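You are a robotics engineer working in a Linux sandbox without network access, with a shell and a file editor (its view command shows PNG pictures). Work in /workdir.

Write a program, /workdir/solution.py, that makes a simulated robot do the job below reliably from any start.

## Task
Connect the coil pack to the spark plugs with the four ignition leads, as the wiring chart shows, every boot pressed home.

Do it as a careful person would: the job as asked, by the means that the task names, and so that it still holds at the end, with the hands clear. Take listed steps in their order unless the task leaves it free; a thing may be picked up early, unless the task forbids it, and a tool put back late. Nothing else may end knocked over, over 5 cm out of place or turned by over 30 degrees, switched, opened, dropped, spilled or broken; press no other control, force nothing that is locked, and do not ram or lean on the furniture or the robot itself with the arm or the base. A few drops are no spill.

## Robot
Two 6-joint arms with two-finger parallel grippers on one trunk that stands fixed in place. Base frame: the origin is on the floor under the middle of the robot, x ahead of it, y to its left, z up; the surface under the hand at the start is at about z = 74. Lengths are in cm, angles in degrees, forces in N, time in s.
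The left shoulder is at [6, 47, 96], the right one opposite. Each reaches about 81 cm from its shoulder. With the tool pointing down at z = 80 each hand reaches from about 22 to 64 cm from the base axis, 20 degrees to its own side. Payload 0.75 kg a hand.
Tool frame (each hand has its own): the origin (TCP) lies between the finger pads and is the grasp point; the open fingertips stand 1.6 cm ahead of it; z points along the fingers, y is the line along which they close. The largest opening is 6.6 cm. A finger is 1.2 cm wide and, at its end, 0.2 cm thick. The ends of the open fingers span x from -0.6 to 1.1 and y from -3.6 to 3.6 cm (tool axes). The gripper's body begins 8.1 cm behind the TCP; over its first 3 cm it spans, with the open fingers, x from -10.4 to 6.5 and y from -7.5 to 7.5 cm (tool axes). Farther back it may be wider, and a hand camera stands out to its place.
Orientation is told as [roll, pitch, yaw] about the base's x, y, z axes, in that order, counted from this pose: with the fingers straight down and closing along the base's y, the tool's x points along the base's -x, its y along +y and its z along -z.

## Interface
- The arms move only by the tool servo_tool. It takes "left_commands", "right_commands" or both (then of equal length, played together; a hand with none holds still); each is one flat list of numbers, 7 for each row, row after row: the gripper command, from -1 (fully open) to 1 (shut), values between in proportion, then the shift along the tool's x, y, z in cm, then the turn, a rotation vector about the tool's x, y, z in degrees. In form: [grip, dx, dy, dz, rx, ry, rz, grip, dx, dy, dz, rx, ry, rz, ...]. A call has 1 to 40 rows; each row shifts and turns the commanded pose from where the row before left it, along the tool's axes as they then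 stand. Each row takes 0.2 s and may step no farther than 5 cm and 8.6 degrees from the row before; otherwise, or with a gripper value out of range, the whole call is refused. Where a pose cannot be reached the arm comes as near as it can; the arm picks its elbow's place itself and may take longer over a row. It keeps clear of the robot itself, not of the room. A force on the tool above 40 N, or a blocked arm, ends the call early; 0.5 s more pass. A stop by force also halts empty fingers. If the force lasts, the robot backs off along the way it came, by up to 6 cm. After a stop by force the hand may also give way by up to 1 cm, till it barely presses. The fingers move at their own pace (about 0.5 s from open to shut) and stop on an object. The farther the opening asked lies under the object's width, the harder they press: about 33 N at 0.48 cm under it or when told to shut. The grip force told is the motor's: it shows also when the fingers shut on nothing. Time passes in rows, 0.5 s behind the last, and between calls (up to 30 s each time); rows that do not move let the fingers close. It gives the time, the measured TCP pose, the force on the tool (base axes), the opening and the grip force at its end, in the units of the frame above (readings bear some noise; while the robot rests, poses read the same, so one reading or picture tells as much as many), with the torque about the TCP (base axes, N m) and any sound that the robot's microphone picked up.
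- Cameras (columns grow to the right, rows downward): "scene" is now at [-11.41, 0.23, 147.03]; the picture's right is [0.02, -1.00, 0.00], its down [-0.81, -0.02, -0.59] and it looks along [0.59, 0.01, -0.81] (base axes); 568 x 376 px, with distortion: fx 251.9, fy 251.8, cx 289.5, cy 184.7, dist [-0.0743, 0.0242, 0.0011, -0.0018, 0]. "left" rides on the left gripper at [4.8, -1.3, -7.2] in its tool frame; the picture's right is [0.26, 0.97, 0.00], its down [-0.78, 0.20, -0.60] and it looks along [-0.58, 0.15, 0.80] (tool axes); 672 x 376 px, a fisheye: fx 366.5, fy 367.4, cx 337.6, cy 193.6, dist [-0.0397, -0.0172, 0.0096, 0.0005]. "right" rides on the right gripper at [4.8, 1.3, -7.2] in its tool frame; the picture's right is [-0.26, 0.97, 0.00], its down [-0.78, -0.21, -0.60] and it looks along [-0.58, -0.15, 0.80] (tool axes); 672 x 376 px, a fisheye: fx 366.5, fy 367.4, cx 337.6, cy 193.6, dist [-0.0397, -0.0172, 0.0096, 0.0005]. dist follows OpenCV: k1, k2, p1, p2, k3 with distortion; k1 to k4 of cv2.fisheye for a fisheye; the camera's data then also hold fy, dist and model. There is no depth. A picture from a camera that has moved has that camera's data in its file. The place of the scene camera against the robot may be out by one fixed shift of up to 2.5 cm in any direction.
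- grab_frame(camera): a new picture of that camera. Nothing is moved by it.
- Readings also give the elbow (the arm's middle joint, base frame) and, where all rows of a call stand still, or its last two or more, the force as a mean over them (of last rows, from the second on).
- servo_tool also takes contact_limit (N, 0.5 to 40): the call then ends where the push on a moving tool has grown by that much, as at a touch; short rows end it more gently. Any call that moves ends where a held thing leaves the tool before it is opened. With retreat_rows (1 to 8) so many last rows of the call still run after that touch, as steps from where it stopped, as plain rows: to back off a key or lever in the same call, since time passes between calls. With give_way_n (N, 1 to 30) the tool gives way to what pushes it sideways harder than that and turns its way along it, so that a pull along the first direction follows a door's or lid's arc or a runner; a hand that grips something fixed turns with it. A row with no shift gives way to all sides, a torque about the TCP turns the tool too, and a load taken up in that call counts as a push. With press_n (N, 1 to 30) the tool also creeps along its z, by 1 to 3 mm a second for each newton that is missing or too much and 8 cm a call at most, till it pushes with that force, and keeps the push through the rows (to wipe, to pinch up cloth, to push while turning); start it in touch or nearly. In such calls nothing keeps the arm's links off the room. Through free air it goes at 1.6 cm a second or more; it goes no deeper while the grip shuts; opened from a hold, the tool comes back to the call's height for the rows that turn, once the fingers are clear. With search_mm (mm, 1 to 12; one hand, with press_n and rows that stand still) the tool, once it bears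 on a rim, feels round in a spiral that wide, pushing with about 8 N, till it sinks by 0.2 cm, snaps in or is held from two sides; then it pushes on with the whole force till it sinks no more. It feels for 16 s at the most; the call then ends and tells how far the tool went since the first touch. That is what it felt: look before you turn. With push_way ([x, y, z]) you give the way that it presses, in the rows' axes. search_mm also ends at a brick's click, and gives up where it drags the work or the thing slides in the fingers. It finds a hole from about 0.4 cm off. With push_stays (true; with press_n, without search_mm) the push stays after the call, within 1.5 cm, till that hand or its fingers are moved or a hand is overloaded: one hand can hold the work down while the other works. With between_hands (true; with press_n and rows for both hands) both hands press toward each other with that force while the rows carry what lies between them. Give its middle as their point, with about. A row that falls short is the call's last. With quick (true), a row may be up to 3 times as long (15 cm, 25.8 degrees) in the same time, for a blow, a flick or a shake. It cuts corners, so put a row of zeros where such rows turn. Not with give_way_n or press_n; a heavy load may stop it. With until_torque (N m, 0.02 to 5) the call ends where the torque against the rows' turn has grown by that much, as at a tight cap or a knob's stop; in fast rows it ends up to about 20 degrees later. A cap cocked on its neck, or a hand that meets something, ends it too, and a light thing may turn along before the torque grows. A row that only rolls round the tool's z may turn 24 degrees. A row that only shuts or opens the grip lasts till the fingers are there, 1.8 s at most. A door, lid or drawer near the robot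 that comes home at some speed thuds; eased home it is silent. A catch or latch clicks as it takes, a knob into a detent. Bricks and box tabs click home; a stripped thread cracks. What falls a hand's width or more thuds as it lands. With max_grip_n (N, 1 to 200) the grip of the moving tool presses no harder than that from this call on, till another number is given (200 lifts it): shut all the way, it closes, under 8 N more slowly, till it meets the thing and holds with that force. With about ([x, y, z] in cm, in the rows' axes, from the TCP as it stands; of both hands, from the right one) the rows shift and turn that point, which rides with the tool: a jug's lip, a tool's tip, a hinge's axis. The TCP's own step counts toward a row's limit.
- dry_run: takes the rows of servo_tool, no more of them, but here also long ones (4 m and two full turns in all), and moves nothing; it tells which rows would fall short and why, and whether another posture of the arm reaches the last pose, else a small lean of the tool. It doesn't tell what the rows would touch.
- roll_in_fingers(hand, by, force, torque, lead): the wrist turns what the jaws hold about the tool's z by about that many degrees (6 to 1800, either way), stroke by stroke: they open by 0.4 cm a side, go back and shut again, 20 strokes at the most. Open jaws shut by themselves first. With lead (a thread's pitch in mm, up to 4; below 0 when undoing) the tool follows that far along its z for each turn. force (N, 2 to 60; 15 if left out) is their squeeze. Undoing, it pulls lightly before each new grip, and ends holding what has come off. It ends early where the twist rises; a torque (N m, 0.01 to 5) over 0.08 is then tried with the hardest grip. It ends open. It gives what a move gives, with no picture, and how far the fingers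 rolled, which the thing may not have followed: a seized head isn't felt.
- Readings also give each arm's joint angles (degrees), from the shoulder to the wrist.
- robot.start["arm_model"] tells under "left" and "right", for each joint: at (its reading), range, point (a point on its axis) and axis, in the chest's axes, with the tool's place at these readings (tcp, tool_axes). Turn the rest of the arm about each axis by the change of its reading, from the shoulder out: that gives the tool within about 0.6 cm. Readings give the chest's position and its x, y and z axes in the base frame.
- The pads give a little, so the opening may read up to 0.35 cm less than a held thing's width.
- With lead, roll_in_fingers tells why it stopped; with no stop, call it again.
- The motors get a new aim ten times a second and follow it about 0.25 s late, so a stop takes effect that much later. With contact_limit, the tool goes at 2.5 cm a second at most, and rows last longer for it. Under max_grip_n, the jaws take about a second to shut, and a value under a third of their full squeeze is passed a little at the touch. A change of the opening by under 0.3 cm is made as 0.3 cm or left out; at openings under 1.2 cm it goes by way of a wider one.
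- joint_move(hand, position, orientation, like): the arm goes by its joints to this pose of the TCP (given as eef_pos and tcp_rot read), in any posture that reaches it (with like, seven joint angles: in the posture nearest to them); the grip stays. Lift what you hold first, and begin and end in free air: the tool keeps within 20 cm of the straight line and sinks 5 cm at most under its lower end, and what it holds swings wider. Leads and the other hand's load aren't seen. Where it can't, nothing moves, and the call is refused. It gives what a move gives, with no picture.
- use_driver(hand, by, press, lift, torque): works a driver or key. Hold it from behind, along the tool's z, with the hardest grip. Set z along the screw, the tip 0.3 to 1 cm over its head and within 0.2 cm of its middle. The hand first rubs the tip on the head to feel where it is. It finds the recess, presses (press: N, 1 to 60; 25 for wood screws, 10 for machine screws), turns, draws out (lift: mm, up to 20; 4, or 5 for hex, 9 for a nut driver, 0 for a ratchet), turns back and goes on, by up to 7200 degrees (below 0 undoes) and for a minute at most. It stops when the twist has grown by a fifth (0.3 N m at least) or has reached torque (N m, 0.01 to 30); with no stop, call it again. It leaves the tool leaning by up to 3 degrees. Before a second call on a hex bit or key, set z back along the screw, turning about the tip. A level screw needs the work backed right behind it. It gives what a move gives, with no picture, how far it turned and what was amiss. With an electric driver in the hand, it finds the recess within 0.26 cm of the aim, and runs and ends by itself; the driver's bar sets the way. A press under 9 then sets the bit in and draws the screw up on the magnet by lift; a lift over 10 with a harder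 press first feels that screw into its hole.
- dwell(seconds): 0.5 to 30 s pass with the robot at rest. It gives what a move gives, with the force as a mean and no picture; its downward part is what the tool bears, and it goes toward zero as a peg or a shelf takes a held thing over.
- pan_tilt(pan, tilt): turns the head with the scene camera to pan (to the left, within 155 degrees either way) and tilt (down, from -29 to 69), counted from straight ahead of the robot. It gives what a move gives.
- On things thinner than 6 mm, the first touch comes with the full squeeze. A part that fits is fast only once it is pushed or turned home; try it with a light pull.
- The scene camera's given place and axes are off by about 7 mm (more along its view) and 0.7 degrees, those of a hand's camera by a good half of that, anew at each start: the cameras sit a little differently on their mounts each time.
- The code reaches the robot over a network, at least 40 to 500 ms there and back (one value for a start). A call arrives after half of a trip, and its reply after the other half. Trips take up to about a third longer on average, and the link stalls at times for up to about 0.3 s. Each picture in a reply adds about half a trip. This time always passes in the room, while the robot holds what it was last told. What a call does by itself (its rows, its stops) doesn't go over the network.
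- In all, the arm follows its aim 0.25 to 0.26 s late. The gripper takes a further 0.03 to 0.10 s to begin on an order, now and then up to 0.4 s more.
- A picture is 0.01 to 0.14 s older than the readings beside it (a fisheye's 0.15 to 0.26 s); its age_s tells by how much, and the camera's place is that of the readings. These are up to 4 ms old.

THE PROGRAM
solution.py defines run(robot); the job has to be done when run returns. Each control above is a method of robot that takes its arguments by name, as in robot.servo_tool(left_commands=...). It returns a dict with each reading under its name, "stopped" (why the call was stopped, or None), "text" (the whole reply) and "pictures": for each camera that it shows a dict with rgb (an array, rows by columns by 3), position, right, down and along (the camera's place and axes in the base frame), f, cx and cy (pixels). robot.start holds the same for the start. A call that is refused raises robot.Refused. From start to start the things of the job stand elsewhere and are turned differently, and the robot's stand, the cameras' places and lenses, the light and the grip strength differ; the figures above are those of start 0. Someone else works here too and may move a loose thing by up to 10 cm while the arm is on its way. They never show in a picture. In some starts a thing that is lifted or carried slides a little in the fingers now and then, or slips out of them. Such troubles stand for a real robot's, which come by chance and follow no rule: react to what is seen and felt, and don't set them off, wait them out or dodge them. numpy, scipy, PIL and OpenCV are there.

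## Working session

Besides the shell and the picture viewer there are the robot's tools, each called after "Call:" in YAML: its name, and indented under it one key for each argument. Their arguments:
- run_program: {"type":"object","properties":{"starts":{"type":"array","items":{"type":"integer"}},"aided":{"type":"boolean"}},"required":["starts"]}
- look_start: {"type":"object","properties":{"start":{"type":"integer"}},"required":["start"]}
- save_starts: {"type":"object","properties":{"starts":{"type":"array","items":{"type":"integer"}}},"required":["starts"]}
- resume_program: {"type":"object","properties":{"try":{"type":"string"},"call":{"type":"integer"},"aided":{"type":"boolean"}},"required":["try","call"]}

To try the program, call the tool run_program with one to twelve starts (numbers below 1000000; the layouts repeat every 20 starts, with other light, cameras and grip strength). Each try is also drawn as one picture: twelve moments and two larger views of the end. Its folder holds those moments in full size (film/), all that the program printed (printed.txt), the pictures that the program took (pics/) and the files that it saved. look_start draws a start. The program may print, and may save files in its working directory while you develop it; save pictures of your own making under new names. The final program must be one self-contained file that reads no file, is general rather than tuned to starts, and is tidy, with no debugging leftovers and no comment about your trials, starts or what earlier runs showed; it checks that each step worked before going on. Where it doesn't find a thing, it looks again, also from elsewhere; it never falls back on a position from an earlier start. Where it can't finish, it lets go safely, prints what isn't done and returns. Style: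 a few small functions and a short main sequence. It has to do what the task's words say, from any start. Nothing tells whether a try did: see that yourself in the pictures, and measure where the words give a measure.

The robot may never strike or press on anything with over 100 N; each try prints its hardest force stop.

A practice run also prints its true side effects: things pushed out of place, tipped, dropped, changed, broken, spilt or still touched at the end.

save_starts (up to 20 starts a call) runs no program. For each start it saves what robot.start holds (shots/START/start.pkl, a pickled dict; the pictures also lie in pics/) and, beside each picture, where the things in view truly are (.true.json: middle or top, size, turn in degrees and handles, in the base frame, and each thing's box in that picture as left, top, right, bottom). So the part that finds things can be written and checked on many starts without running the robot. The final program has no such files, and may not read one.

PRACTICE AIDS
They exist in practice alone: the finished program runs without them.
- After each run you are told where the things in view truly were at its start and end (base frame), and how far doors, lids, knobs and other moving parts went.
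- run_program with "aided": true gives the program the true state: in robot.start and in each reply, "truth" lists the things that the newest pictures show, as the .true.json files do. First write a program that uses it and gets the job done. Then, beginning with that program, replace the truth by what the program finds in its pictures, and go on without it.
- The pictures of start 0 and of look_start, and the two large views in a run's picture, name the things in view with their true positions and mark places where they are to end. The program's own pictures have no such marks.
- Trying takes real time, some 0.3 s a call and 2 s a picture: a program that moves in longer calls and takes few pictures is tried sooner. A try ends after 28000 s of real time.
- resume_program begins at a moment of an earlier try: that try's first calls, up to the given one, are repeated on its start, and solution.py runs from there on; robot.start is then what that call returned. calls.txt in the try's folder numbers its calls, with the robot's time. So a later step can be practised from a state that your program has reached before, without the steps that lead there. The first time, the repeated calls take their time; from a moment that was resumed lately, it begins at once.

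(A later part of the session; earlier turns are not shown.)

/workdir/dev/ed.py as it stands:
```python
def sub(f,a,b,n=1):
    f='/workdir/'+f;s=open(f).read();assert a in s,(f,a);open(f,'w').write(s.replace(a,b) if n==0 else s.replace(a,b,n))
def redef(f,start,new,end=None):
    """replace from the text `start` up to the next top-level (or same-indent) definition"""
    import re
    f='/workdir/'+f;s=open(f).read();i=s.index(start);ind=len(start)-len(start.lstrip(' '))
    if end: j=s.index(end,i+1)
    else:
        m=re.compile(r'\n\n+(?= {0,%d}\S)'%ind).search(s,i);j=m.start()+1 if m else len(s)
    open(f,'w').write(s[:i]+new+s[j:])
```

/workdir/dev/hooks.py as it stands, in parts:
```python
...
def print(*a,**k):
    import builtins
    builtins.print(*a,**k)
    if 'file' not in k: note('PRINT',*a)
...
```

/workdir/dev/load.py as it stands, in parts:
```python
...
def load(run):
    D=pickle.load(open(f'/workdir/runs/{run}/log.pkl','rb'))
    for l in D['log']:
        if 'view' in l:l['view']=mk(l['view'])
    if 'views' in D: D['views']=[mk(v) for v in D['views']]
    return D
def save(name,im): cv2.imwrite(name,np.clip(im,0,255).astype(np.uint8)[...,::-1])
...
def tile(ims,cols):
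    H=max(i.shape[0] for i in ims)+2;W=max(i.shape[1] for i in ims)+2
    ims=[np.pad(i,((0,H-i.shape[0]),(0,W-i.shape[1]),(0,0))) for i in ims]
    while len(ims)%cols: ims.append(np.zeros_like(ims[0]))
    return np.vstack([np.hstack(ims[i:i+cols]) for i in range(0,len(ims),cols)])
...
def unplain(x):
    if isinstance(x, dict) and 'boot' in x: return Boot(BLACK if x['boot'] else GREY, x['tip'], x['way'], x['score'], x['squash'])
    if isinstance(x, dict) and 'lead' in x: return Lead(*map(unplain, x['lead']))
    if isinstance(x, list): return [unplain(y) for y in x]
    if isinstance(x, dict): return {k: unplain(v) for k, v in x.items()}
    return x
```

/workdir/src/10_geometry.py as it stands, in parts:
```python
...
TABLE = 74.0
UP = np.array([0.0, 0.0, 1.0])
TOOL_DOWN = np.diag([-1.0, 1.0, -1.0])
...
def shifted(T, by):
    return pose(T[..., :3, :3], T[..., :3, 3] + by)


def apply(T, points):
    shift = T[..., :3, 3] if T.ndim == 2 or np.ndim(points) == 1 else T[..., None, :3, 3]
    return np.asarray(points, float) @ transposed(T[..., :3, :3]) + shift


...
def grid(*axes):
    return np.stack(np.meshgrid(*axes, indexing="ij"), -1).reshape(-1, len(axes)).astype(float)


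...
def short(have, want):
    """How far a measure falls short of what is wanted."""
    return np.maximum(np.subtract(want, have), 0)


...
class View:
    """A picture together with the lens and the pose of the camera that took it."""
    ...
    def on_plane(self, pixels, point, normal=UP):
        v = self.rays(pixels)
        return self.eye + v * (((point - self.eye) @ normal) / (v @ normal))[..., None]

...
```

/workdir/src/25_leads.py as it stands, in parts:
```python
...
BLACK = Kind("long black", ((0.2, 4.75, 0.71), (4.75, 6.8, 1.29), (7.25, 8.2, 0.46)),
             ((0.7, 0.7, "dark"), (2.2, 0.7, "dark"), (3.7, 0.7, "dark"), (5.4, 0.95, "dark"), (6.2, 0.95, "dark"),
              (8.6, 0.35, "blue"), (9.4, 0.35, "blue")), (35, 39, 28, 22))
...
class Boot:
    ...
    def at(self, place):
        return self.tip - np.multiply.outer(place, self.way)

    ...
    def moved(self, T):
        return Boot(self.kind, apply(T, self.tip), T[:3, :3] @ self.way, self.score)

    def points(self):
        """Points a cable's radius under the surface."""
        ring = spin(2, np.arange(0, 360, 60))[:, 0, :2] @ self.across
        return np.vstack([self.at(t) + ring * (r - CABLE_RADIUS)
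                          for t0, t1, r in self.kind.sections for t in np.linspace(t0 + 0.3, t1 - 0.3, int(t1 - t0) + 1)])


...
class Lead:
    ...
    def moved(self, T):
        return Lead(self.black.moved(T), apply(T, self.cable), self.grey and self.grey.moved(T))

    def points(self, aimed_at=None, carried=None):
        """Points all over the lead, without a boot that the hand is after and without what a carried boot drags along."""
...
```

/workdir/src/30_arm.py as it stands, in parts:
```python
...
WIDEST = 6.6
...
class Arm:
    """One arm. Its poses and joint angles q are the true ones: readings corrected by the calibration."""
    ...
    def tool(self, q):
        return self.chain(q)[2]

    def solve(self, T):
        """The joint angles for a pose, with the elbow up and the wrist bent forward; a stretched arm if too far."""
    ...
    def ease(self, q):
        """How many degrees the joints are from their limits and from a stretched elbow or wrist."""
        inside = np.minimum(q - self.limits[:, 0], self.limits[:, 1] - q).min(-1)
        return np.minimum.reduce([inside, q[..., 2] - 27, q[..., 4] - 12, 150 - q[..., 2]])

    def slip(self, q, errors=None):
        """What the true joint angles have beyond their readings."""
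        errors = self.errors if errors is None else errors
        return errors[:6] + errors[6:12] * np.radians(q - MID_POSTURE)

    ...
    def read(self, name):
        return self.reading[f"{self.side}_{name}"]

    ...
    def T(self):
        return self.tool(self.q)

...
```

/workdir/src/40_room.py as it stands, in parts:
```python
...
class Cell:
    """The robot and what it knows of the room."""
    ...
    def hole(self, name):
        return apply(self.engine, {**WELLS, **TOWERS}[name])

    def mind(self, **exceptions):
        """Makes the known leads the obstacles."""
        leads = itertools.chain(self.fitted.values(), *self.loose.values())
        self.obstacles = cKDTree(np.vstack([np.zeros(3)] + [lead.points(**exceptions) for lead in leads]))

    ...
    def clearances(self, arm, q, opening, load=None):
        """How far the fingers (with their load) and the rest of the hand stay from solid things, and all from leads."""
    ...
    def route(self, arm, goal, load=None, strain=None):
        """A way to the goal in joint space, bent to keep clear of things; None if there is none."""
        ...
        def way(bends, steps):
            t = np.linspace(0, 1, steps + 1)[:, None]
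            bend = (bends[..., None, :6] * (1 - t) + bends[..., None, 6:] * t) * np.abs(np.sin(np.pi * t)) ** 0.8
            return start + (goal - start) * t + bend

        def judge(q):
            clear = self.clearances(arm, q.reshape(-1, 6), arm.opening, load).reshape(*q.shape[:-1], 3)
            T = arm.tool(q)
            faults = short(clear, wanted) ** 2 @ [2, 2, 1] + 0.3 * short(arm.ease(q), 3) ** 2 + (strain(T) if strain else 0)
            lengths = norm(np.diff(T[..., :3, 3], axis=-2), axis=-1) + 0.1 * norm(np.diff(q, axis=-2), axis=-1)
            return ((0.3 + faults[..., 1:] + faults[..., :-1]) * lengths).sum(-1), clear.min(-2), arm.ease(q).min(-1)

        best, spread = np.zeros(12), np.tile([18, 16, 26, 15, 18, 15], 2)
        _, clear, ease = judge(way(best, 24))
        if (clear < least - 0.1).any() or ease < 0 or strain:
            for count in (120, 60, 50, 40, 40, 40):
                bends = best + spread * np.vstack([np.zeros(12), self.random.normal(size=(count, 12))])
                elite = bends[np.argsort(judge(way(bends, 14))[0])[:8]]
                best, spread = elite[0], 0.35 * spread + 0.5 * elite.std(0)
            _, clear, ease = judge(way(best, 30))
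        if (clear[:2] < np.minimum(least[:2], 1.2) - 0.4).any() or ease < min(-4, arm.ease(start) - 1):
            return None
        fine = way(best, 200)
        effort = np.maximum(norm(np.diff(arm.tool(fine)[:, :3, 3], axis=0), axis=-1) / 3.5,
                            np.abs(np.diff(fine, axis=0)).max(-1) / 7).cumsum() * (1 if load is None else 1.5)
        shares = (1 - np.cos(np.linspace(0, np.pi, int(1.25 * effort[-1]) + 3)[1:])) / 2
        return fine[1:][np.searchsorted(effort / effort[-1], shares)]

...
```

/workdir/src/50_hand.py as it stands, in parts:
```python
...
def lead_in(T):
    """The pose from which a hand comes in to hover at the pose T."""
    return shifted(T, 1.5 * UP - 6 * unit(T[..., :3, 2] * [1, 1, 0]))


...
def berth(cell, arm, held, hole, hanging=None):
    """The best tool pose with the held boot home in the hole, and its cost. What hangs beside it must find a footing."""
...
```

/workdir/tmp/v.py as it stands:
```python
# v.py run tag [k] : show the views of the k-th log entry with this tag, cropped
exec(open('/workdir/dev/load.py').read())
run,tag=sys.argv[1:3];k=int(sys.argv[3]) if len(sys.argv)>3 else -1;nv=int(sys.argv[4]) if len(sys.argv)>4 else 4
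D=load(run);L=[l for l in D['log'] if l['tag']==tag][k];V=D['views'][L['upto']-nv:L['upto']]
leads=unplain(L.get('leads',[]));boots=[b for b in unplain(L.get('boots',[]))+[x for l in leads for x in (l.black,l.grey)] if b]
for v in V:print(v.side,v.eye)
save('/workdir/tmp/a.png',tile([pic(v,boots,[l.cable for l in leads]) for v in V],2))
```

Call:
resume_program:
  try: "025_start3"
  call: 403
  aided: true

```text
start 3: the program ran to its end; ended at 775 s after 3 calls; force stops 0; side effects: ht plug is still touched; picture: runs/027_start3/film.png
truly, at the start (base frame, cm): blue ignition lead middle [48.5, 39.7, 74.6]; long black boot middle [38.6, 49.0, 75.3], turned -123.0 degrees; short grey boot middle [37.6, 44.0, 74.8], turned -124.0 degrees; blue ignition lead middle [43.8, 29.7, 74.6]; long black boot middle [30.3, 30.3, 75.3], turned -82.0 degrees; short grey boot middle [32.8, 25.8, 74.8], turned -83.0 degrees; blue ignition lead middle [41.2, -25.6, 74.6]; long black boot middle [31.1, -16.5, 75.3], turned -122.0 degrees; short grey boot middle [30.2, -21.6, 74.8], turned -122.0 degrees; blue ignition lead middle [47.3, -40.3, 74.6]; long black boot middle [36.3, -32.3, 75.3], turned -116.0 degrees; short grey boot middle [36.0, -37.5, 74.8], turned -116.0 degrees; wiring chart middle [71.4, 13.1, 87.3], turned -102.0 degrees
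truly, at the end (base frame, cm): blue ignition lead middle [41.7, 4.3, 92.4]; long black boot middle [48.0, 8.5, 80.2], turned -126.0 degrees; short grey boot middle [35.5, -0.4, 80.9], turned -129.0 degrees; blue ignition lead middle [47.1, 14.3, 94.3]; long black boot middle [48.0, 15.5, 80.3], turned -161.0 degrees; short grey boot middle [44.8, 13.8, 83.5], turned -162.0 degrees; blue ignition lead middle [44.2, -18.9, 74.6]; long black boot middle [30.7, -17.1, 75.3], turned -87.0 degrees; short grey boot middle [33.0, -22.9, 74.9], turned -83.0 degrees; blue ignition lead middle [41.0, 2.5, 92.1]; long black boot middle [48.0, 1.5, 80.2], turned -15.0 degrees; short grey boot middle [35.5, 3.1, 80.9], turned -75.0 degrees; wiring chart middle [71.4, 13.1, 87.3], turned -102.0 degrees
start [-0.03  0.06 -0.84] grip [0.05 0.07 5.31] [-0.01 -0.   -1.  ] [-2.9, -1.1, 4.4] true [-0.45  0.73 -0.9 ] [-0.01  0.03 -1.  ]
11 False [ 0.08 -0.33 -2.73] grip [ 0.08 -0.22  3.42] [ 0.   -0.02 -1.  ] [1.5, -2.8, 6.7] true [-0.43  0.57 -2.7 ] [-0.01  0.02 -1.  ]
14 False [ 0.05 -0.23 -2.84] grip [ 0.07 -0.16  3.31] [-0.   -0.01 -1.  ] [1.3, -2.7, 12.2] true [-0.41  0.51 -2.8 ] [-0.  0. -1.]
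17 True [-0.01 -0.12 -4.67] grip [ 0.08 -0.17  1.48] [-0.01  0.01 -1.  ] [-0.7, -1.7, 17.5] true [-0.41  0.51 -4.7 ] [-0.  0. -1.]
```

```bash
cd /workdir; export OMP_NUM_THREADS=1; sed -n '/^#878/,/^#930/p' runs/025_start3/notes.txt | cut -c1-230 | grep -v in_hole; cat > tmp/s.py <<'E'
exec(open('/workdir/dev/load.py').read())
class R: pass
run,a,b=sys.argv[1],int(sys.argv[2]),int(sys.argv[3])
D=load(run);r=R();r.start=D['start'];A={s:Arm(r,s) for s in('left','right')}
for arm,e in zip(A.values(),D['errors']):arm.errors=e
print('engine',D['engine'][:3,3])
for s in D['sent']:
    if a<=s['n']<=b:
        arm=A[s['side']];q=s['read']+arm.slip(s['read']);T=arm.tool(q);Ta=arm.tool(s['aim']+arm.slip(s['aim']))
        print(s['n'],s['side'],s['rows'],T[:3,3],'z',T[:3,2],'aim',Ta[:3,3]-T[:3,3],s['F'],s['w'],s['options'].get('press_n',''))
E
python tmp/s.py 025_start3 900 916; python tmp/v.py 025_start3 measure -1 4
```

```text
#878 t1706 c231   route right 53 clear [1.71 2.8  1.02] ease 4 strain 1.9 top 93 roll -0.4 0.5
#881 t1720 c231  carried head 4 pitch 44 q[ 75.  58.  46. -48.  67.  86.] [-0.46 -0.23  1.44] w 1.52
#889 t1730 c232  measured 156 [ 0.05  0.16 -0.05] [-0.02  0.    0.02] 0.60 at [-0.5  -0.04  1.39] [ 0.01 -0.01 -1.  ] true [-0.3  -3.17 -1.36] [ 0.03  0.01 -1.  ]
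#902 t1743 c232  entered True [ 0.08  0.07 -0.89] [ 0.01 -0.   -1.  ] [-2.2, -5.2, 10.7] true [-0.37  0.4  -0.76] [-0. -0. -1.]
#904 t1750 c232    call servo_tool {'press_n': 20, 'give_way_n': 1} {'heard': 'snap'} 
#904 t1750 c232  pressed  grey 20 [ 0.11  0.1  -1.48] [ 0.02 -0.   -1.  ] [0.7, 2.7, 19.9] true [-0.37  0.4  -1.36] [-0. -0. -1.]
#907 t1754 c232    call servo_tool {} {'stopped': 'stopped in row 4 (right hand): the force on the tool passed its limit at 40 N (the readings are from after the stop); the commanded pose is now the measured one'} 
#908 t1754 c232 PRINT Setback: the right arm was stopped (stopped in row 4 (right hand): the force on the tool passed its limit at 40 N (the readings are from after the stop); the commanded pose is now the measured one)
#914 t1765 c232    call servo_tool {} {'stopped': 'stopped in row 4 (right hand): the force on the tool passed its limit at 40 N (the readings are from after the stop); the commanded pose is now the measured one'} 
#915 t1766 c232   route right 26 clear [0.26 4.03 0.74] ease 3 strain 0.0 top 104 roll -0.4 0.0
#968 t1889 c254 END ['1', '2', '3', '4', 'A', 'B', 'C', 'D']
engine [48.32  4.49 74.  ]
900 right 1 [35.44  9.89 83.79] z [ 0.72  0.06 -0.7 ] aim [-0.12 -0.06  0.03] [-2.8, -13.2, 6.6] 1.52 
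901 right 1 [35.47  9.89 83.4 ] z [ 0.72  0.06 -0.7 ] aim [ 0.02 -0.25 -0.13] [-1.7, -6.2, 8.2] 1.52 
902 right 6 [35.48  9.9  83.4 ] z [ 0.71  0.06 -0.7 ] aim [ 0.01 -0.25 -0.13] [-2.2, -5.2, 10.7] 1.52 7
903 right 15 [35.46  9.93 83.24] z [ 0.72  0.06 -0.69] aim [ 0.02 -0.03  0.16] [-6.8, -14.8, 17.1] 1.52 14
904 right 15 [35.45  9.92 82.81] z [ 0.72  0.06 -0.69] aim [0.01 0.   0.43] [0.7, 2.7, 19.9] 1.52 20
906 right 2 [35.06  9.91 82.04] z [ 0.72  0.05 -0.69] aim [0.4  0.01 0.76] [-0.8, 2.8, 3.2] 2.64 
910 left 25 [ 28.84  39.94 104.  ] z [-0. -0. -1.] aim [0.15 0.06 0.36] [3.7, -0.7, 2.3] 6.6 
913 right 2 [33.96  9.55 80.58] z [ 0.71  0.05 -0.7 ] aim [ 0.43 -0.36  0.39] [2.0, 5.4, 3.5] 4.36 
916 right 26 [ 28.95 -39.91 104.03] z [ 0.  0. -1.] aim [ 0.05 -0.09  0.33] [1.6, 2.1, 2.7] 4.42 
right [ 48.7  -20.1   84.52]
right [25.8  10.46 87.57]
left [38.45 31.32 89.38]
left [42.89 29.34 90.07]
```

View /workdir/tmp/a.png

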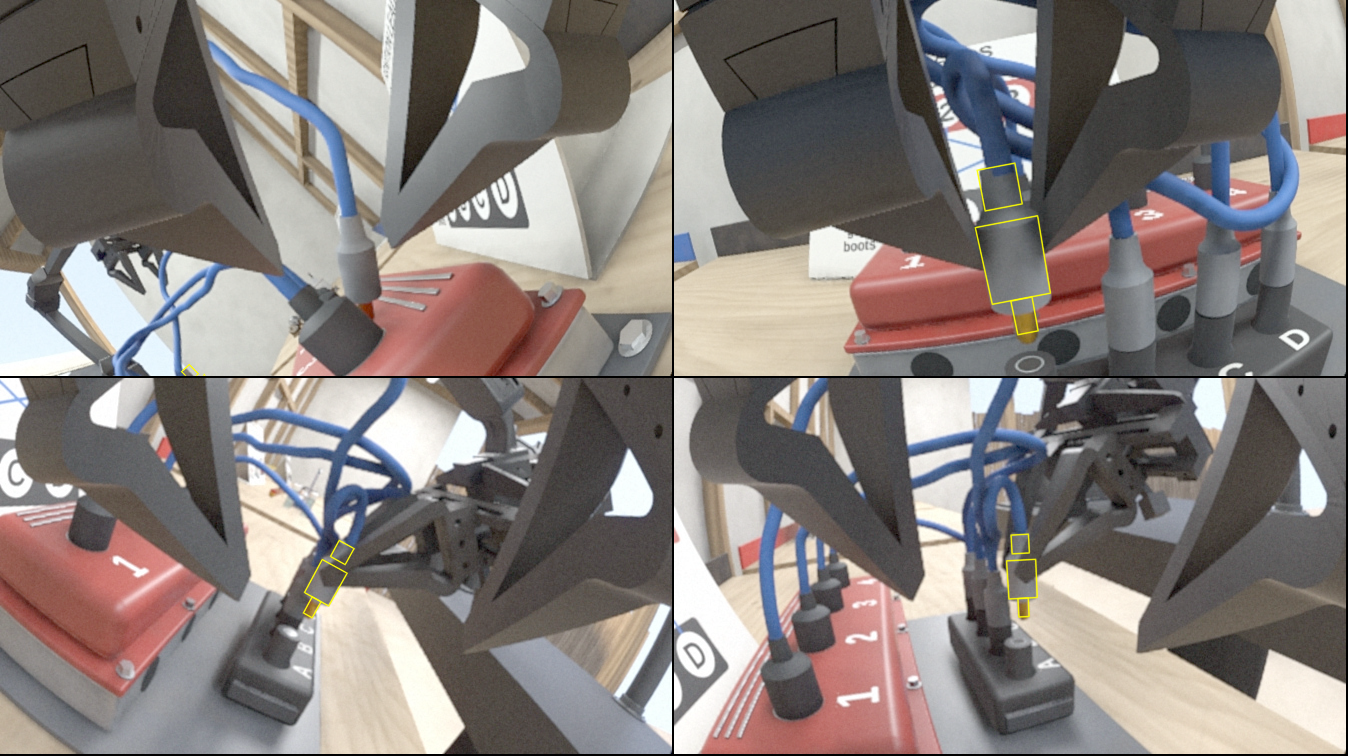

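```bash
cd /workdir; export OMP_NUM_THREADS=1; python tmp/v.py 025_start3 inspect 6 6; cp tmp/a.png tmp/b.png;  python tmp/v.py 025_start3 measure 7 4; python tmp/v.py 025_start3 measure 7 3
```

```text
right [ 38.56 -13.91 100.02]
right [21.37 -5.93 90.26]
right [ 43.08 -14.21  91.92]
left [22.81  7.08 91.2 ]
left [35.49 25.43 94.41]
left [27.59 13.77 90.29]
right [ 52.56 -20.04  87.95]
right [25.88  9.42 87.24]
left [40.7  28.82 91.47]
left [35.84 30.43 88.83]
right [25.88  9.42 87.24]
left [40.7  28.82 91.47]
left [35.84 30.43 88.83]
```

View /workdir/tmp/b.png

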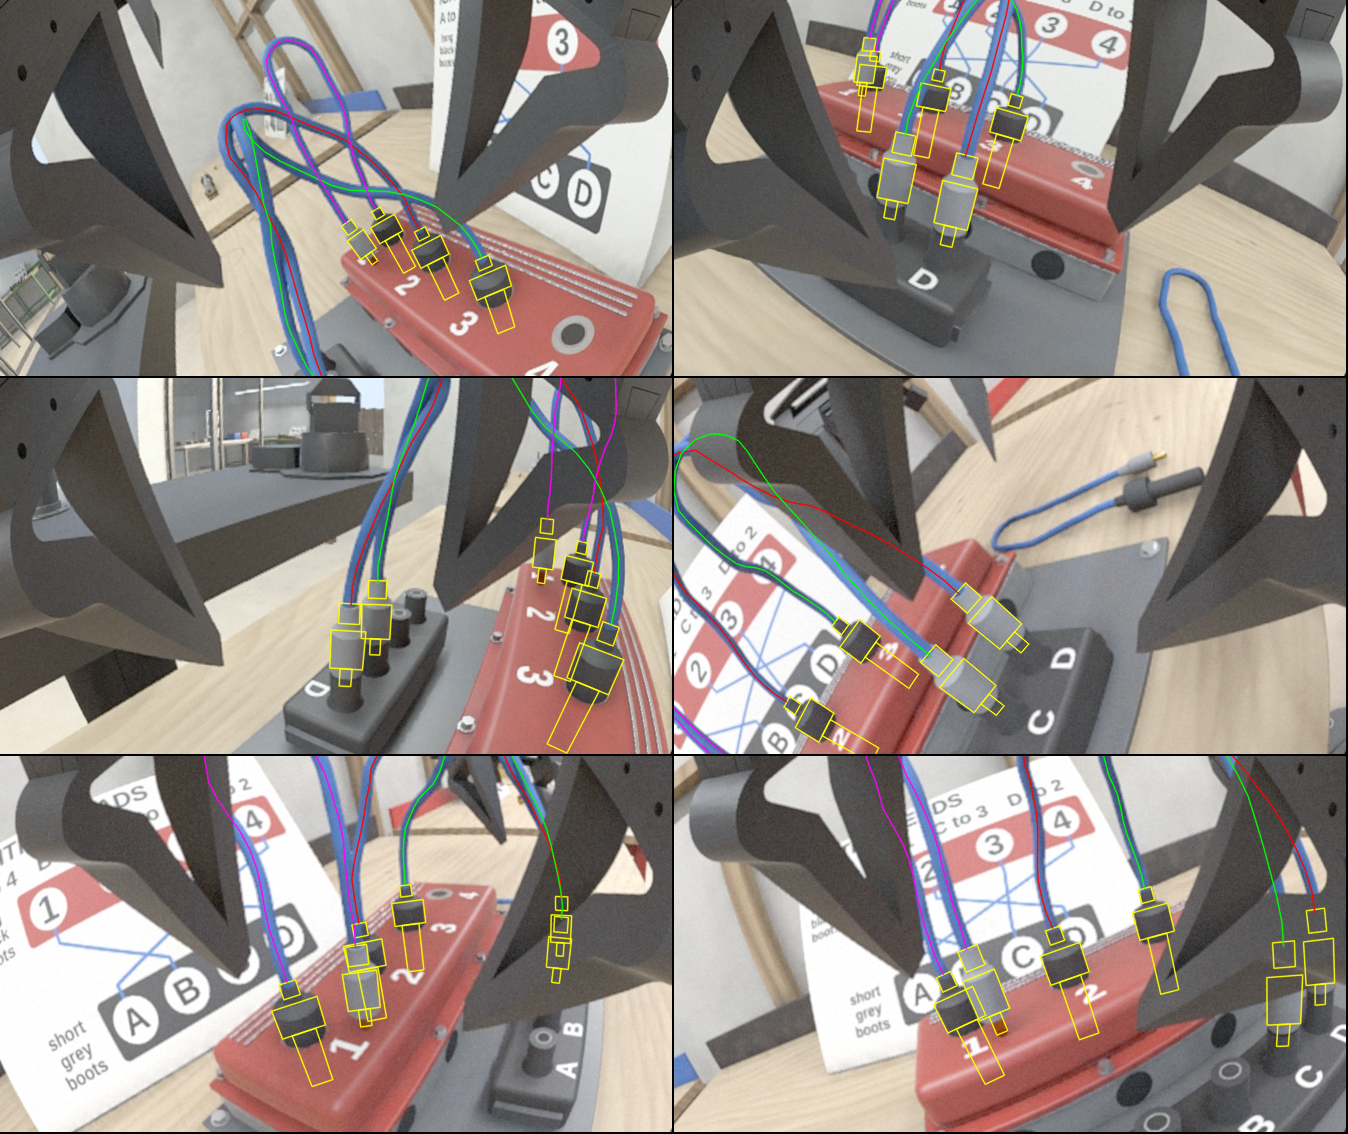

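View /workdir/tmp/a.png

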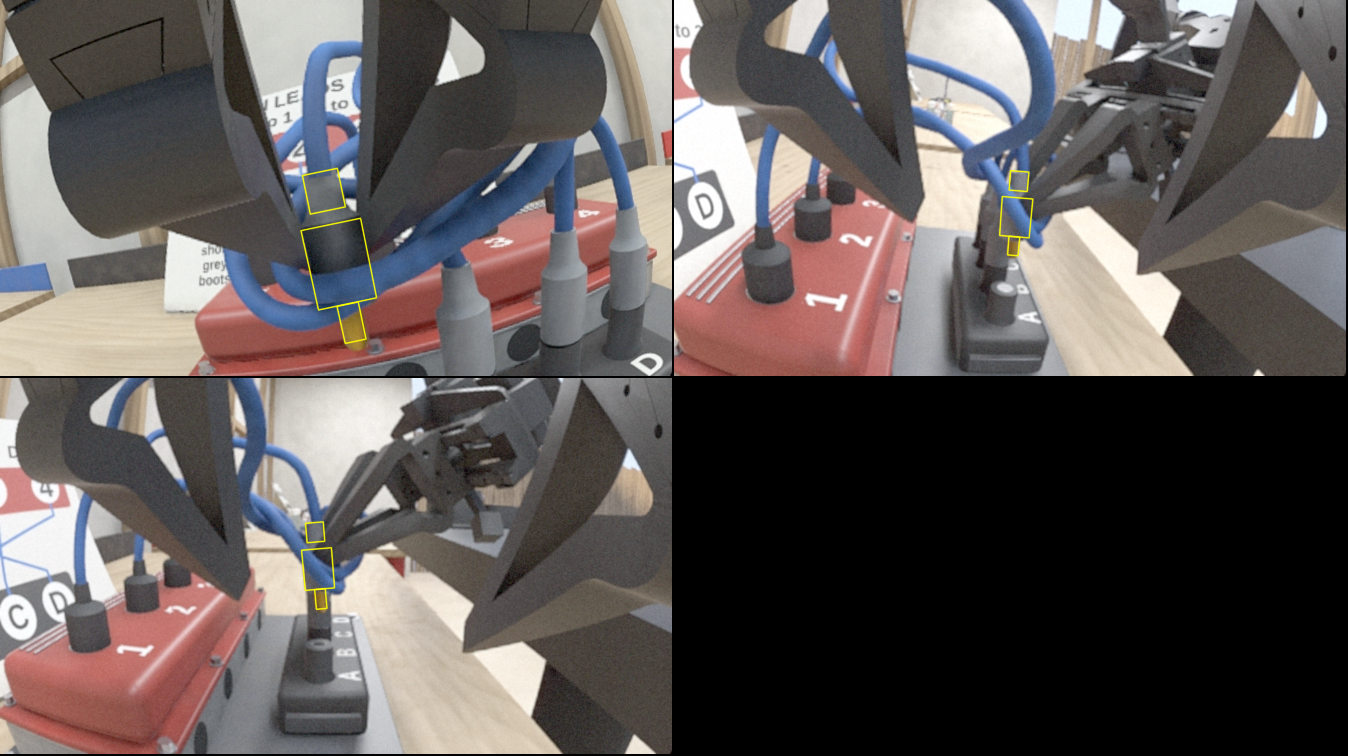

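```bash
cd /workdir; export OMP_NUM_THREADS=1; for s in 1 8; do grep -A14 "STEP 4 A.*'4'" runs/025_start$s/notes.txt | grep -E "plan|route|carried|measured|pressed" | cut -c1-200; done; python tmp/v.py 025_start1 measure -1 3; cp tmp/a.png tmp/b.png;  python tmp/v.py 025_start8 measure -1 3; python - <<'E'
import cv2,numpy as np
a,b=cv2.imread('tmp/a.png'),cv2.imread('tmp/b.png');cv2.imwrite('tmp/a.png',np.vstack([b,a]))
E
```

```text
#706 t1392 c223  plan left inf 
#706 t1392 c223  plan right 0.4 head 94 pitch 35 q[  14.   50.   67.   61.   66. -107.] [0.8 0.  0.6] 0.7
#722 t1411 c224   route right 67 clear [1.32 6.15 2.03] ease 15 strain 0.0 top 92 roll -0.6 0.0
#725 t1428 c224  carried head 29 pitch 38 q[ 62.  33.  98. -87.  25. 108.] [-0.16 -0.64  1.68] w 1.56
#733 t1438 c226  measured 145 [-0.33 -0.08 -0.04] [-0.02  0.    0.03] 0.65 at [ 0.07 -0.55  1.96] [ 0.02  0.01 -1.  ] true [ 0.06 -0.41  2.04] [-0.03  0.   -1.  ]
#750 t1459 c226  pressed  grey 20 [ 0.2   0.13 -1.38] [ 0.04  0.05 -1.  ] [0.6, -0.7, 17.9] true [-0.01  0.09 -1.26] [-0.02  0.   -1.  ]
#604 t1335 c153  plan left 37.4 head -83 pitch 45 q[ 41.  63.  37.  38.  50. -57.] [0.73 0.   0.68] 0.7
#604 t1335 c153  plan right 5.1 head 94 pitch 35 q[  27.   50.   68.   65.   57. -101.] [0.8 0.  0.6] 0.7
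#618 t1356 c154   route right 56 clear [1.49 5.58 2.02] ease 15 strain 1.7 top 90 roll -0.3 0.1
#621 t1371 c154  carried head 9 pitch 38 q[ 76.  55.  55. -57.  59.  92.] [ 0.14 -0.56  1.48] w 1.55
#630 t1389 c156  measured 112 [-0.01 -0.06 -0.02] [-0.   -0.02  0.  ] 0.73 at [ 0.15 -0.59  1.49] [-0.01 -0.03 -1.  ] true [ 0.07 -0.55  1.54] [-0.03  0.01 -1.  ]
#648 t1419 c157  pressed  grey 25 [ 0.33  0.13 -1.6 ] [ 0.06  0.05 -1.  ] [-0.1, 2.7, 27.0] true [-0.16 -0.15 -1.36] [-0.05  0.01 -1.  ]
right [32.43 -3.07 86.23]
left [38.17 19.97 92.15]
left [45.15 18.15 92.43]
right [26.64  9.79 85.83]
left [37.77 32.03 86.59]
left [43.52 31.45 85.95]
```

View /workdir/tmp/a.png

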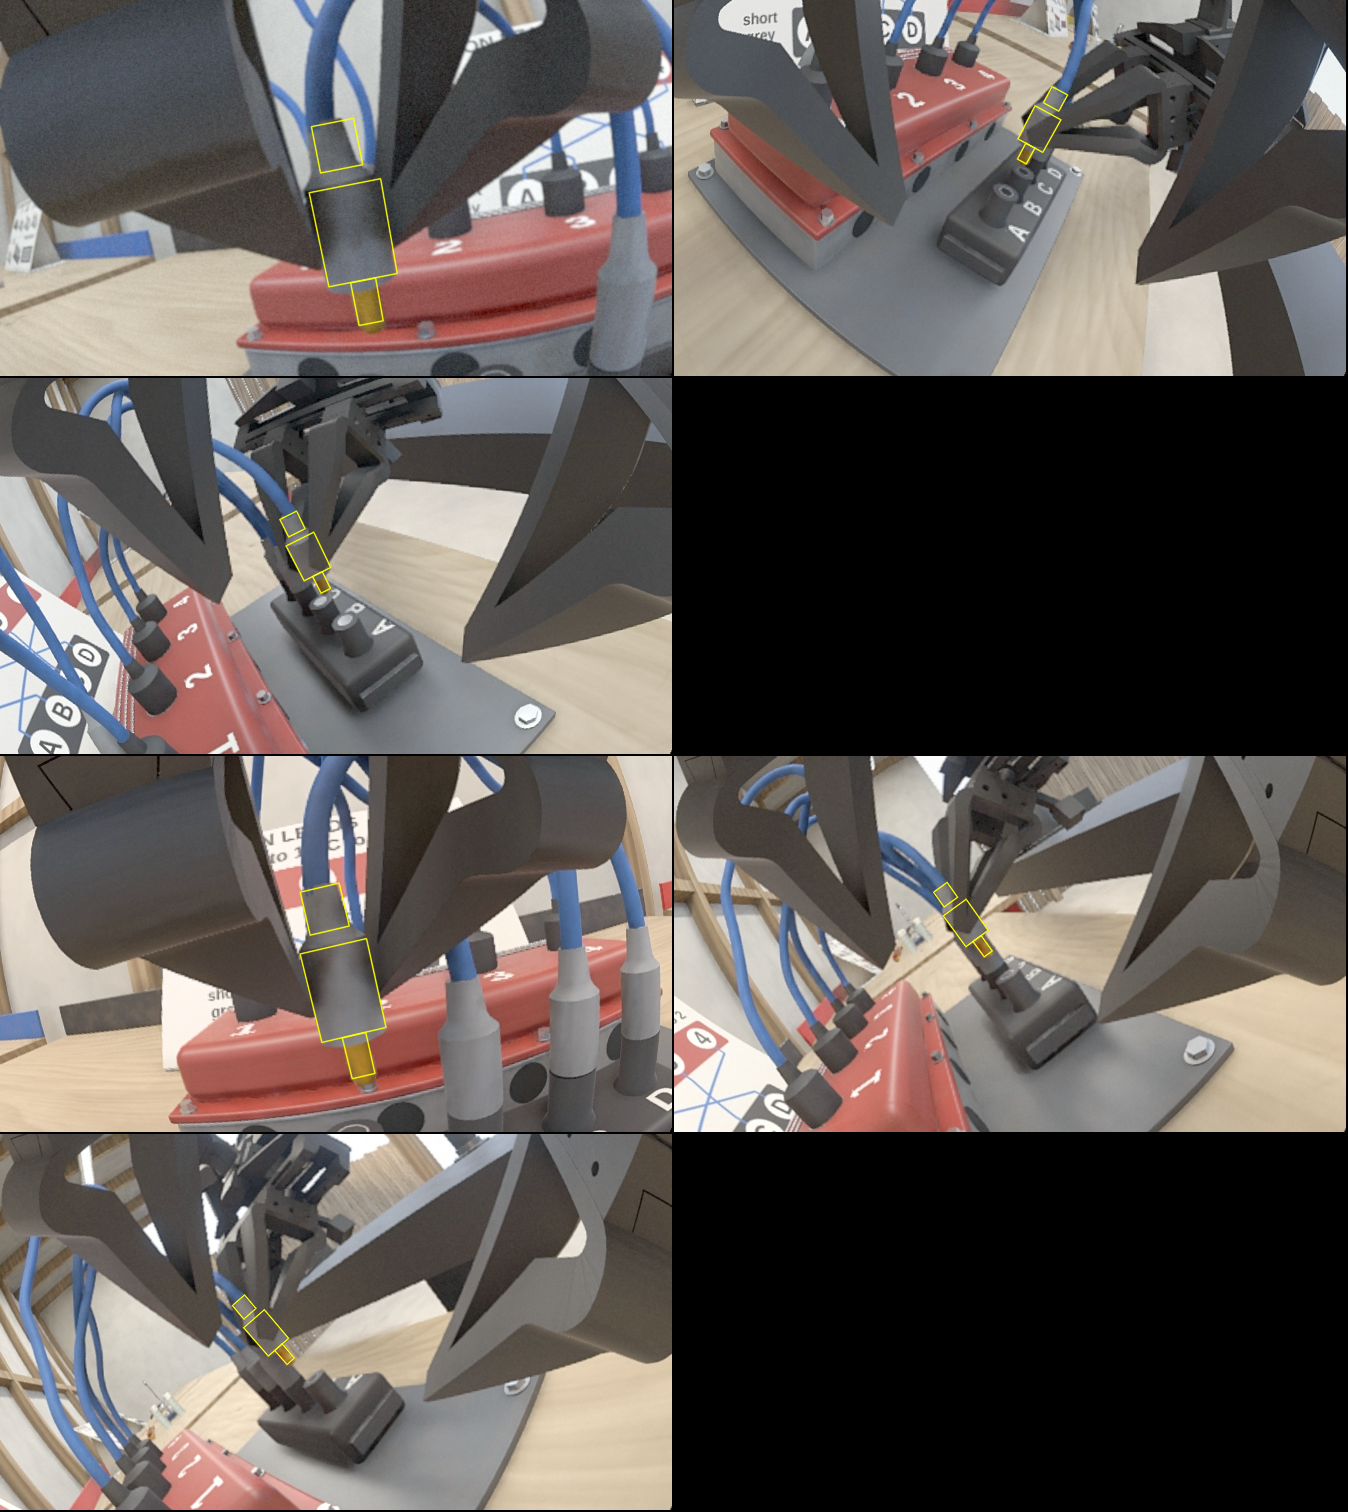

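```bash
cd /workdir; export OMP_NUM_THREADS=1; cat >> dev/load.py <<'E'
class Fake:
    class Refused(Exception): pass
def cellat(run,call=None,n=None):
    """the cell as at the last STEP up to call, with the arms as at call n"""
    D=load(run);r=Fake();r.start=D['start'];cell=Cell(r)
    S=D['states'][max(k for k in D['states'] if k<=call)]
    cell.engine,cell.chart=S['engine'],S['chart'];cell.fitted=unplain(S['fitted']);cell.loose={a:unplain(S['loose'][a.side]) for a in cell.arms}
    cell.home=S['extra'];cell.wiring=S['wiring'];cell.mishaps=S['mishaps']
    for a,e in zip(cell.arms,S['errors']):
        a.errors=e;s=[s for s in D['sent'] if s['side']==a.side and s['n']<=(n or call)][-1];setq(a,s['read'],s['w'])
    cell.mind();return cell,D
def setq(a,read,w=WIDEST):
    T=a.tool(read);a.reading={a.side+'_eef_pos':T[:3,3],a.side+'_tcp_rot':Rotation.from_matrix(T[:3,:3]@TOOL_DOWN).as_euler('xyz',degrees=True),a.side+'_width':w};a.aim=T;a.opening=w if w>2 else 0
def hd(arm,T): z=T[:3,2];return f"head {np.degrees(np.arctan2(z[1],z[0])):.0f} pitch {-np.degrees(np.arcsin(z[2])):.0f} q{arm.solve(T).round()}"
E
cat > tmp/r.py <<'E'
exec(open('/workdir/dev/load.py').read())
for run,call,n,well in (('025_start2',585,601,'4'),('025_start3',633,645,'4'),('025_start8',604,617,'4'),('025_start1',706,721,'4'),('025_start2',278,287,'3')):
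    cell,D=cellat(run,call,n);lead=cell.fitted[well];arm=cell.arms[1];hole=cell.hole(cell.wiring[well])
    held=lead.grey.moved(inv(arm.T));load_=np.vstack([held.points()[::2],held.at(np.arange(6.0,10))])
    cell.mind(carried=lead.grey)
    T=shifted(arm.T,2.5*UP);q=arm.solve(T);setq(arm,q-arm.slip(q),1.5)
    def strain(T):
        return short(23,norm(apply(T,load_[-1])-lead.black.at(BLACK.length+3),axis=-1))**2+short(hole[2]+9,apply(T,held.tip)[...,2])**2
    T,cost=berth(cell,arm,held,hole);T=shifted(T,(held.kind.depth+2.5)*UP);print(run,hd(arm,T),cost)
    for k in range(4):
        t=time.time();r=cell.route(arm,arm.solve(lead_in(T)),load_,strain)
        if r is None:print('none');continue
        P=arm.tool(r);print('  ',len(r),cell.clearances(arm,r,0,load_).min(0),'ease %.0f strain %.1f top %.0f'%(arm.ease(r).min(),strain(P).max(),P[:,2,3].max()),'roll',P[:,2,1].min().round(1),P[:,2,1].max().round(1),'tilt %.0f'%np.degrees(np.arccos(-(P[:,:3,:3]@held.way)[:,2])).max(),'%.1fs'%(time.time()-t))
    print((apply(P,held.tip)-cell.engine[:3,3])[::6].round().T)
E
python tmp/r.py
```

```text
025_start2 head -30 pitch 37 q[ 73.  48.  68. -51.  84. 118.] 0.4013079786579624
   66 [ 1.28  3.74 -1.59] ease 10 strain 11.5 top 91 roll -0.3 0.3 tilt 57 0.6s
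   66 [ 2.78  6.09 -1.63] ease 2 strain 11.5 top 91 roll -0.5 0.7 tilt 93 0.5s
   67 [ 3.15  6.09 -1.55] ease 9 strain 11.5 top 92 roll -0.1 0.5 tilt 56 0.5s
   65 [ 2.28  4.8  -1.59] ease 7 strain 11.5 top 92 roll -0.3 0.2 tilt 45 0.5s
[[  4.   6.   8.  10.  12.  11.   6.  -2.  -9. -14. -17.]
 [-12. -14. -16. -18. -16. -10.  -2.   4.   8.   9.   9.]
 [ 10.  10.   9.  10.  12.  14.  15.  15.  13.  12.  10.]]
025_start3 head 15 pitch 37 q[ 76.  51.  63. -60.  53.  93.] 2.926717594913849
   55 [3.16 5.39 2.07] ease 14 strain 0.5 top 93 roll -0.6 0.0 tilt 47 0.5s
   55 [3.36 5.66 2.3 ] ease 14 strain 0.9 top 92 roll -0.2 0.4 tilt 40 0.5s
   55 [3.18 5.41 1.71] ease 13 strain 0.5 top 90 roll -0.4 0.5 tilt 66 0.5s
   65 [3.51 5.43 2.3 ] ease 13 strain 0.5 top 93 roll -0.1 0.5 tilt 65 0.6s
[[  4.   4.   1.  -3.  -8. -12. -16. -17. -16. -17. -18.]
 [ -9. -10. -13. -15. -16. -17. -17. -16. -11.  -2.   3.]
 [ 11.  13.  15.  15.  15.  14.  12.  10.   9.  10.  10.]]
025_start8 head 10 pitch 37 q[ 76.  55.  54. -58.  60.  92.] 4.919613655609079
   55 [3.16 5.27 2.1 ] ease 14 strain 1.7 top 88 roll -0.7 0.2 tilt 60 0.5s
   61 [ 3.35  5.39 -0.59] ease 14 strain 1.7 top 90 roll -0.2 0.2 tilt 42 0.6s
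   55 [2.62 5.39 2.5 ] ease 11 strain 1.7 top 91 roll -0.2 0.7 tilt 77 0.5s
   55 [ 3.17  5.39 -0.74] ease 14 strain 1.7 top 88 roll -0.4 0.4 tilt 60 0.5s
[[  3.  -0. -10. -20. -25. -24. -21. -19. -18. -18.]
 [-11. -11. -11. -13. -16. -14.  -7.  -1.   3.   4.]
 [ 10.  10.  11.  11.  11.  11.  11.  10.  10.  10.]]
025_start1 head -0 pitch 37 q[ 69.  44.  77. -63.  56. 105.] 0.0
   60 [3.27 6.49 1.2 ] ease 16 strain 3.6 top 89 roll -0.1 0.5 tilt 57 0.5s
   62 [ 3.43  7.11 -0.1 ] ease 16 strain 3.6 top 91 roll -0.1 0.2 tilt 45 0.5s
   59 [2.67 2.91 0.98] ease 10 strain 3.6 top 90 roll -0.5 0.7 tilt 80 0.6s
   59 [3.42 6.55 1.52] ease 16 strain 3.6 top 90 roll -0.2 0.5 tilt 57 0.5s
[[  3.   3.   1.  -2.  -7. -13. -17. -19. -19. -19.]
 [-12. -12. -13. -14. -14. -14. -14. -10.  -2.   5.]
 [ 10.  11.  12.  13.  14.  13.  11.  10.  10.  10.]]
025_start2 head -50 pitch 37 q[ 68.  45.  74. -45.  92. 130.] 0.12320570720511535
   65 [ 3.49  4.29 -0.86] ease 2 strain 0.0 top 92 roll -0.3 0.2 tilt 41 0.5s
   65 [2.56 5.33 1.65] ease 7 strain 0.0 top 93 roll -0.0 0.2 tilt 33 0.5s
   67 [ 3.38  5.37 -1.59] ease 9 strain 0.5 top 92 roll -0.3 0.7 tilt 73 0.5s
   64 [3.07 5.39 1.41] ease 11 strain 0.0 top 92 roll -0.2 0.1 tilt 28 0.5s
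[[  4.   4.   5.   7.   8.   4.  -4. -10. -13. -15. -16.]
 [ -1.  -2.  -2.  -1.   3.  10.  12.  11.   8.   5.   3.]
 [ 10.  10.  11.  12.  14.  15.  13.  11.  10.  10.  10.]]
```

```bash
cd /workdir; export OMP_NUM_THREADS=1; python - <<'E'
exec(open('dev/ed.py').read())
sub('src/40_room.py','''        best, spread = np.zeros(12), np.tile([18, 16, 26, 15, 18, 15], 2)
        _, clear, ease = judge(way(best, 24))
        if (clear < least - 0.1).any() or ease < 0 or strain:
            for count in (120, 60, 50, 40, 40, 40):
                bends = best + spread * np.vstack([np.zeros(12), self.random.normal(size=(count, 12))])
                elite = bends[np.argsort(judge(way(bends, 14))[0])[:8]]
                best, spread = elite[0], 0.35 * spread + 0.5 * elite.std(0)
            _, clear, ease = judge(way(best, 30))
''','''        best, spread = np.zeros(12), np.tile([7, 6, 9, 12, 12, 12], 2)
        _, clear, ease = judge(way(best, 24))
        if (clear < least - 0.1).any() or ease < 0 or strain:
            bends = np.tile(grid(np.arange(-36, 37, 12), np.arange(-30, 21, 10), np.arange(-30, 46, 15), [0], [0], [0]), 2)
            for _ in range(7):
                elite = bends[np.argsort(judge(way(bends, 16))[0])[:8]]
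                best, spread = elite[0], 0.6 * spread + 0.25 * elite.std(0)
                bends = best + spread * np.vstack([np.zeros(12), self.random.normal(size=(50, 12))])
            _, clear, ease = judge(way(best, 30))
''')
sub('tmp/r.py','''    def strain(T):
        return short(23,norm(apply(T,load_[-1])-lead.black.at(BLACK.length+3),axis=-1))**2+short(hole[2]+9,apply(T,held.tip)[...,2])**2
''','''    def strain(T):
        tip=apply(T,held.tip)
        return short(25,norm(tip-lead.black.middle,axis=-1))**2+short(hole[2]+8,tip[...,2])**2
''')
E
python tmp/r.py
```

```text
025_start2 head -30 pitch 37 q[ 73.  48.  68. -51.  84. 118.] 0.4013079786579624
   66 [2.81 6.09 1.27] ease 13 strain 0.9 top 91 roll -0.4 0.4 tilt 69 1.1s
   65 [2.76 6.09 1.36] ease 13 strain 0.9 top 91 roll -0.3 0.6 tilt 73 0.9s
   66 [3.11 6.09 0.78] ease 13 strain 0.9 top 91 roll -0.4 0.4 tilt 65 1.0s
   66 [2.78 6.09 0.25] ease 13 strain 0.9 top 91 roll -0.6 0.6 tilt 80 1.1s
[[  3.   2.  -2.  -9. -16. -20. -22. -20. -18. -17. -18.]
 [-12. -13. -15. -17. -19. -20. -20. -16.  -9.   1.   7.]
 [ 10.  10.  10.  10.  11.  13.  14.  14.  14.  13.  11.]]
025_start3 head 15 pitch 37 q[ 76.  51.  63. -60.  53.  93.] 2.926717594913849
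   56 [3.25 5.73 2.21] ease 14 strain 0.0 top 91 roll -0.2 0.2 tilt 46 1.1s
   55 [3.15 5.5  2.36] ease 14 strain 0.0 top 91 roll -0.3 0.1 tilt 44 1.0s
   55 [3.31 5.63 1.87] ease 14 strain 0.0 top 92 roll -0.1 0.3 tilt 38 0.9s
   55 [3.11 5.54 1.88] ease 14 strain 0.0 top 90 roll -0.1 0.4 tilt 42 0.9s
[[  4.   4.   2.  -2.  -7. -11. -14. -16. -18. -18.]
 [ -9. -10. -13. -15. -15. -14.  -9.  -3.   2.   4.]
 [ 10.  10.  11.  11.  12.  12.  12.  12.  11.  10.]]
025_start8 head 10 pitch 37 q[ 76.  55.  54. -58.  60.  92.] 4.919613655609079
   55 [3.35 5.39 1.78] ease 14 strain 0.0 top 91 roll -0.2 0.2 tilt 43 0.9s
   54 [3.38 5.39 2.1 ] ease 14 strain 0.0 top 91 roll -0.1 0.2 tilt 33 1.0s
   56 [3.18 5.39 1.76] ease 14 strain 0.0 top 90 roll -0.2 0.0 tilt 36 0.9s
   54 [3.15 5.39 1.89] ease 14 strain 0.0 top 90 roll -0.2 0.2 tilt 34 0.9s
[[  4.   4.   1.  -3. -10. -14. -17. -18. -18.]
 [-12. -13. -14. -15. -14. -11.  -6.  -1.   3.]
 [ 10.  11.  11.  12.  13.  13.  12.  12.  11.]]
025_start1 head -0 pitch 37 q[ 69.  44.  77. -63.  56. 105.] 0.0
   59 [3.21 6.61 1.84] ease 16 strain 0.0 top 90 roll -0.2 0.1 tilt 40 1.0s
   59 [3.37 6.62 1.77] ease 16 strain 0.0 top 91 roll -0.2 0.3 tilt 45 0.9s
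   59 [3.48 6.66 1.95] ease 16 strain 0.0 top 91 roll -0.3 0.3 tilt 44 0.9s
   60 [3.2  6.83 1.25] ease 16 strain 0.0 top 90 roll -0.1 0.4 tilt 54 0.9s
[[  3.   1.  -4.  -9. -13. -15. -15. -16. -18. -19.]
 [-12. -13. -15. -18. -19. -18. -12.  -5.   1.   5.]
 [ 10.  11.  11.  12.  13.  14.  14.  13.  12.  11.]]
025_start2 head -50 pitch 37 q[ 68.  45.  74. -45.  92. 130.] 0.12320570720511535
   65 [ 3.06  5.33 -1.47] ease 11 strain 0.0 top 91 roll -0.3 0.4 tilt 52 0.9s
   64 [ 3.08  5.38 -1.59] ease 12 strain 0.2 top 91 roll -0.3 0.3 tilt 57 0.8s
   64 [ 3.15  5.35 -1.59] ease 12 strain 0.0 top 91 roll -0.4 0.4 tilt 59 0.9s
   64 [ 3.01  5.27 -1.47] ease 11 strain 0.0 top 90 roll -0.3 0.3 tilt 52 0.9s
[[  4.   5.   6.   7.   7.   5.   1.  -4.  -9. -13. -16.]
 [ -2.  -3.  -6.  -9. -12. -12.  -9.  -5.  -1.   1.   3.]
 [ 10.  10.  10.  10.  11.  13.  14.  13.  12.  11.  10.]]
```

```bash
cd /workdir; export OMP_NUM_THREADS=1; ls runs/*/pics/*scene.png | grep -v 000_ | wc -l; ls runs/*/pics/*scene.png | grep -v 000_ | awk -F/ '{print $2}' | tr '\n' ' '; cat > tmp/h.py <<'E'
exec(open('/workdir/dev/load.py').read())
import json
def sv(f):
    d=json.load(open(f[:-3]+'json'));d['rgb']=cv2.imread(f)[...,::-1];return View(d)
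def blue_spots(view):
    r,g,b=view.rgb.transpose(2,0,1)
    cold=(b-r)/(b+r+20)
    thin=cv2.morphologyEx(cold,cv2.MORPH_TOPHAT,np.ones((7,7)))
    return (cold>0.08)&(thin>0.15)
ims=[]
for f in sys.argv[1:]:
    v=sv(f);m=blue_spots(v);im=v.rgb.copy()
    P=v.on_plane(np.argwhere(m)[:,::-1],UP*(TABLE+.4));ok=(P[:,0]>17)&(P[:,0]<72)&(abs(P[:,1])<62)
    im[m]=[255,0,0];y,x=np.argwhere(m)[ok].T;im[y,x]=[0,255,0]
    ims.append(im[60:300])
save('/workdir/tmp/a.png',tile(ims,3))
E
python tmp/h.py $(ls runs/*/pics/*scene.png | grep -v 000_ | tail -15)
```

```text
78
003_start0 004_start0 004_start3 004_start9 006_start0 007_start0 007_start0 007_start0 011_start0 013_start0 013_start0 014_start0 014_start0 014_start0 014_start0 014_start0 014_start0 016_start0 016_start0 016_start0 016_start11 016_start11 016_start11 016_start13 016_start13 016_start13 016_start14 016_start14 016_start14 016_start15 016_start15 016_start15 016_start17 016_start17 016_start17 016_start18 016_start18 016_start18 016_start19 016_start19 016_start19 016_start4 016_start4 016_start4 016_start6 016_start6 016_start6 016_start8 016_start8 016_start8 016_start9 016_start9 016_start9 017_start0 017_start0 018_start10 018_start4 018_start8 019_start8 020_start1 020_start2 020_start8 021_start1 021_start2 021_start8 022_start1 022_start2 022_start8 023_start1 023_start2 023_start8 024_start1 024_start2 024_start8 025_start1 025_start2 025_start3 025_start8 
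```

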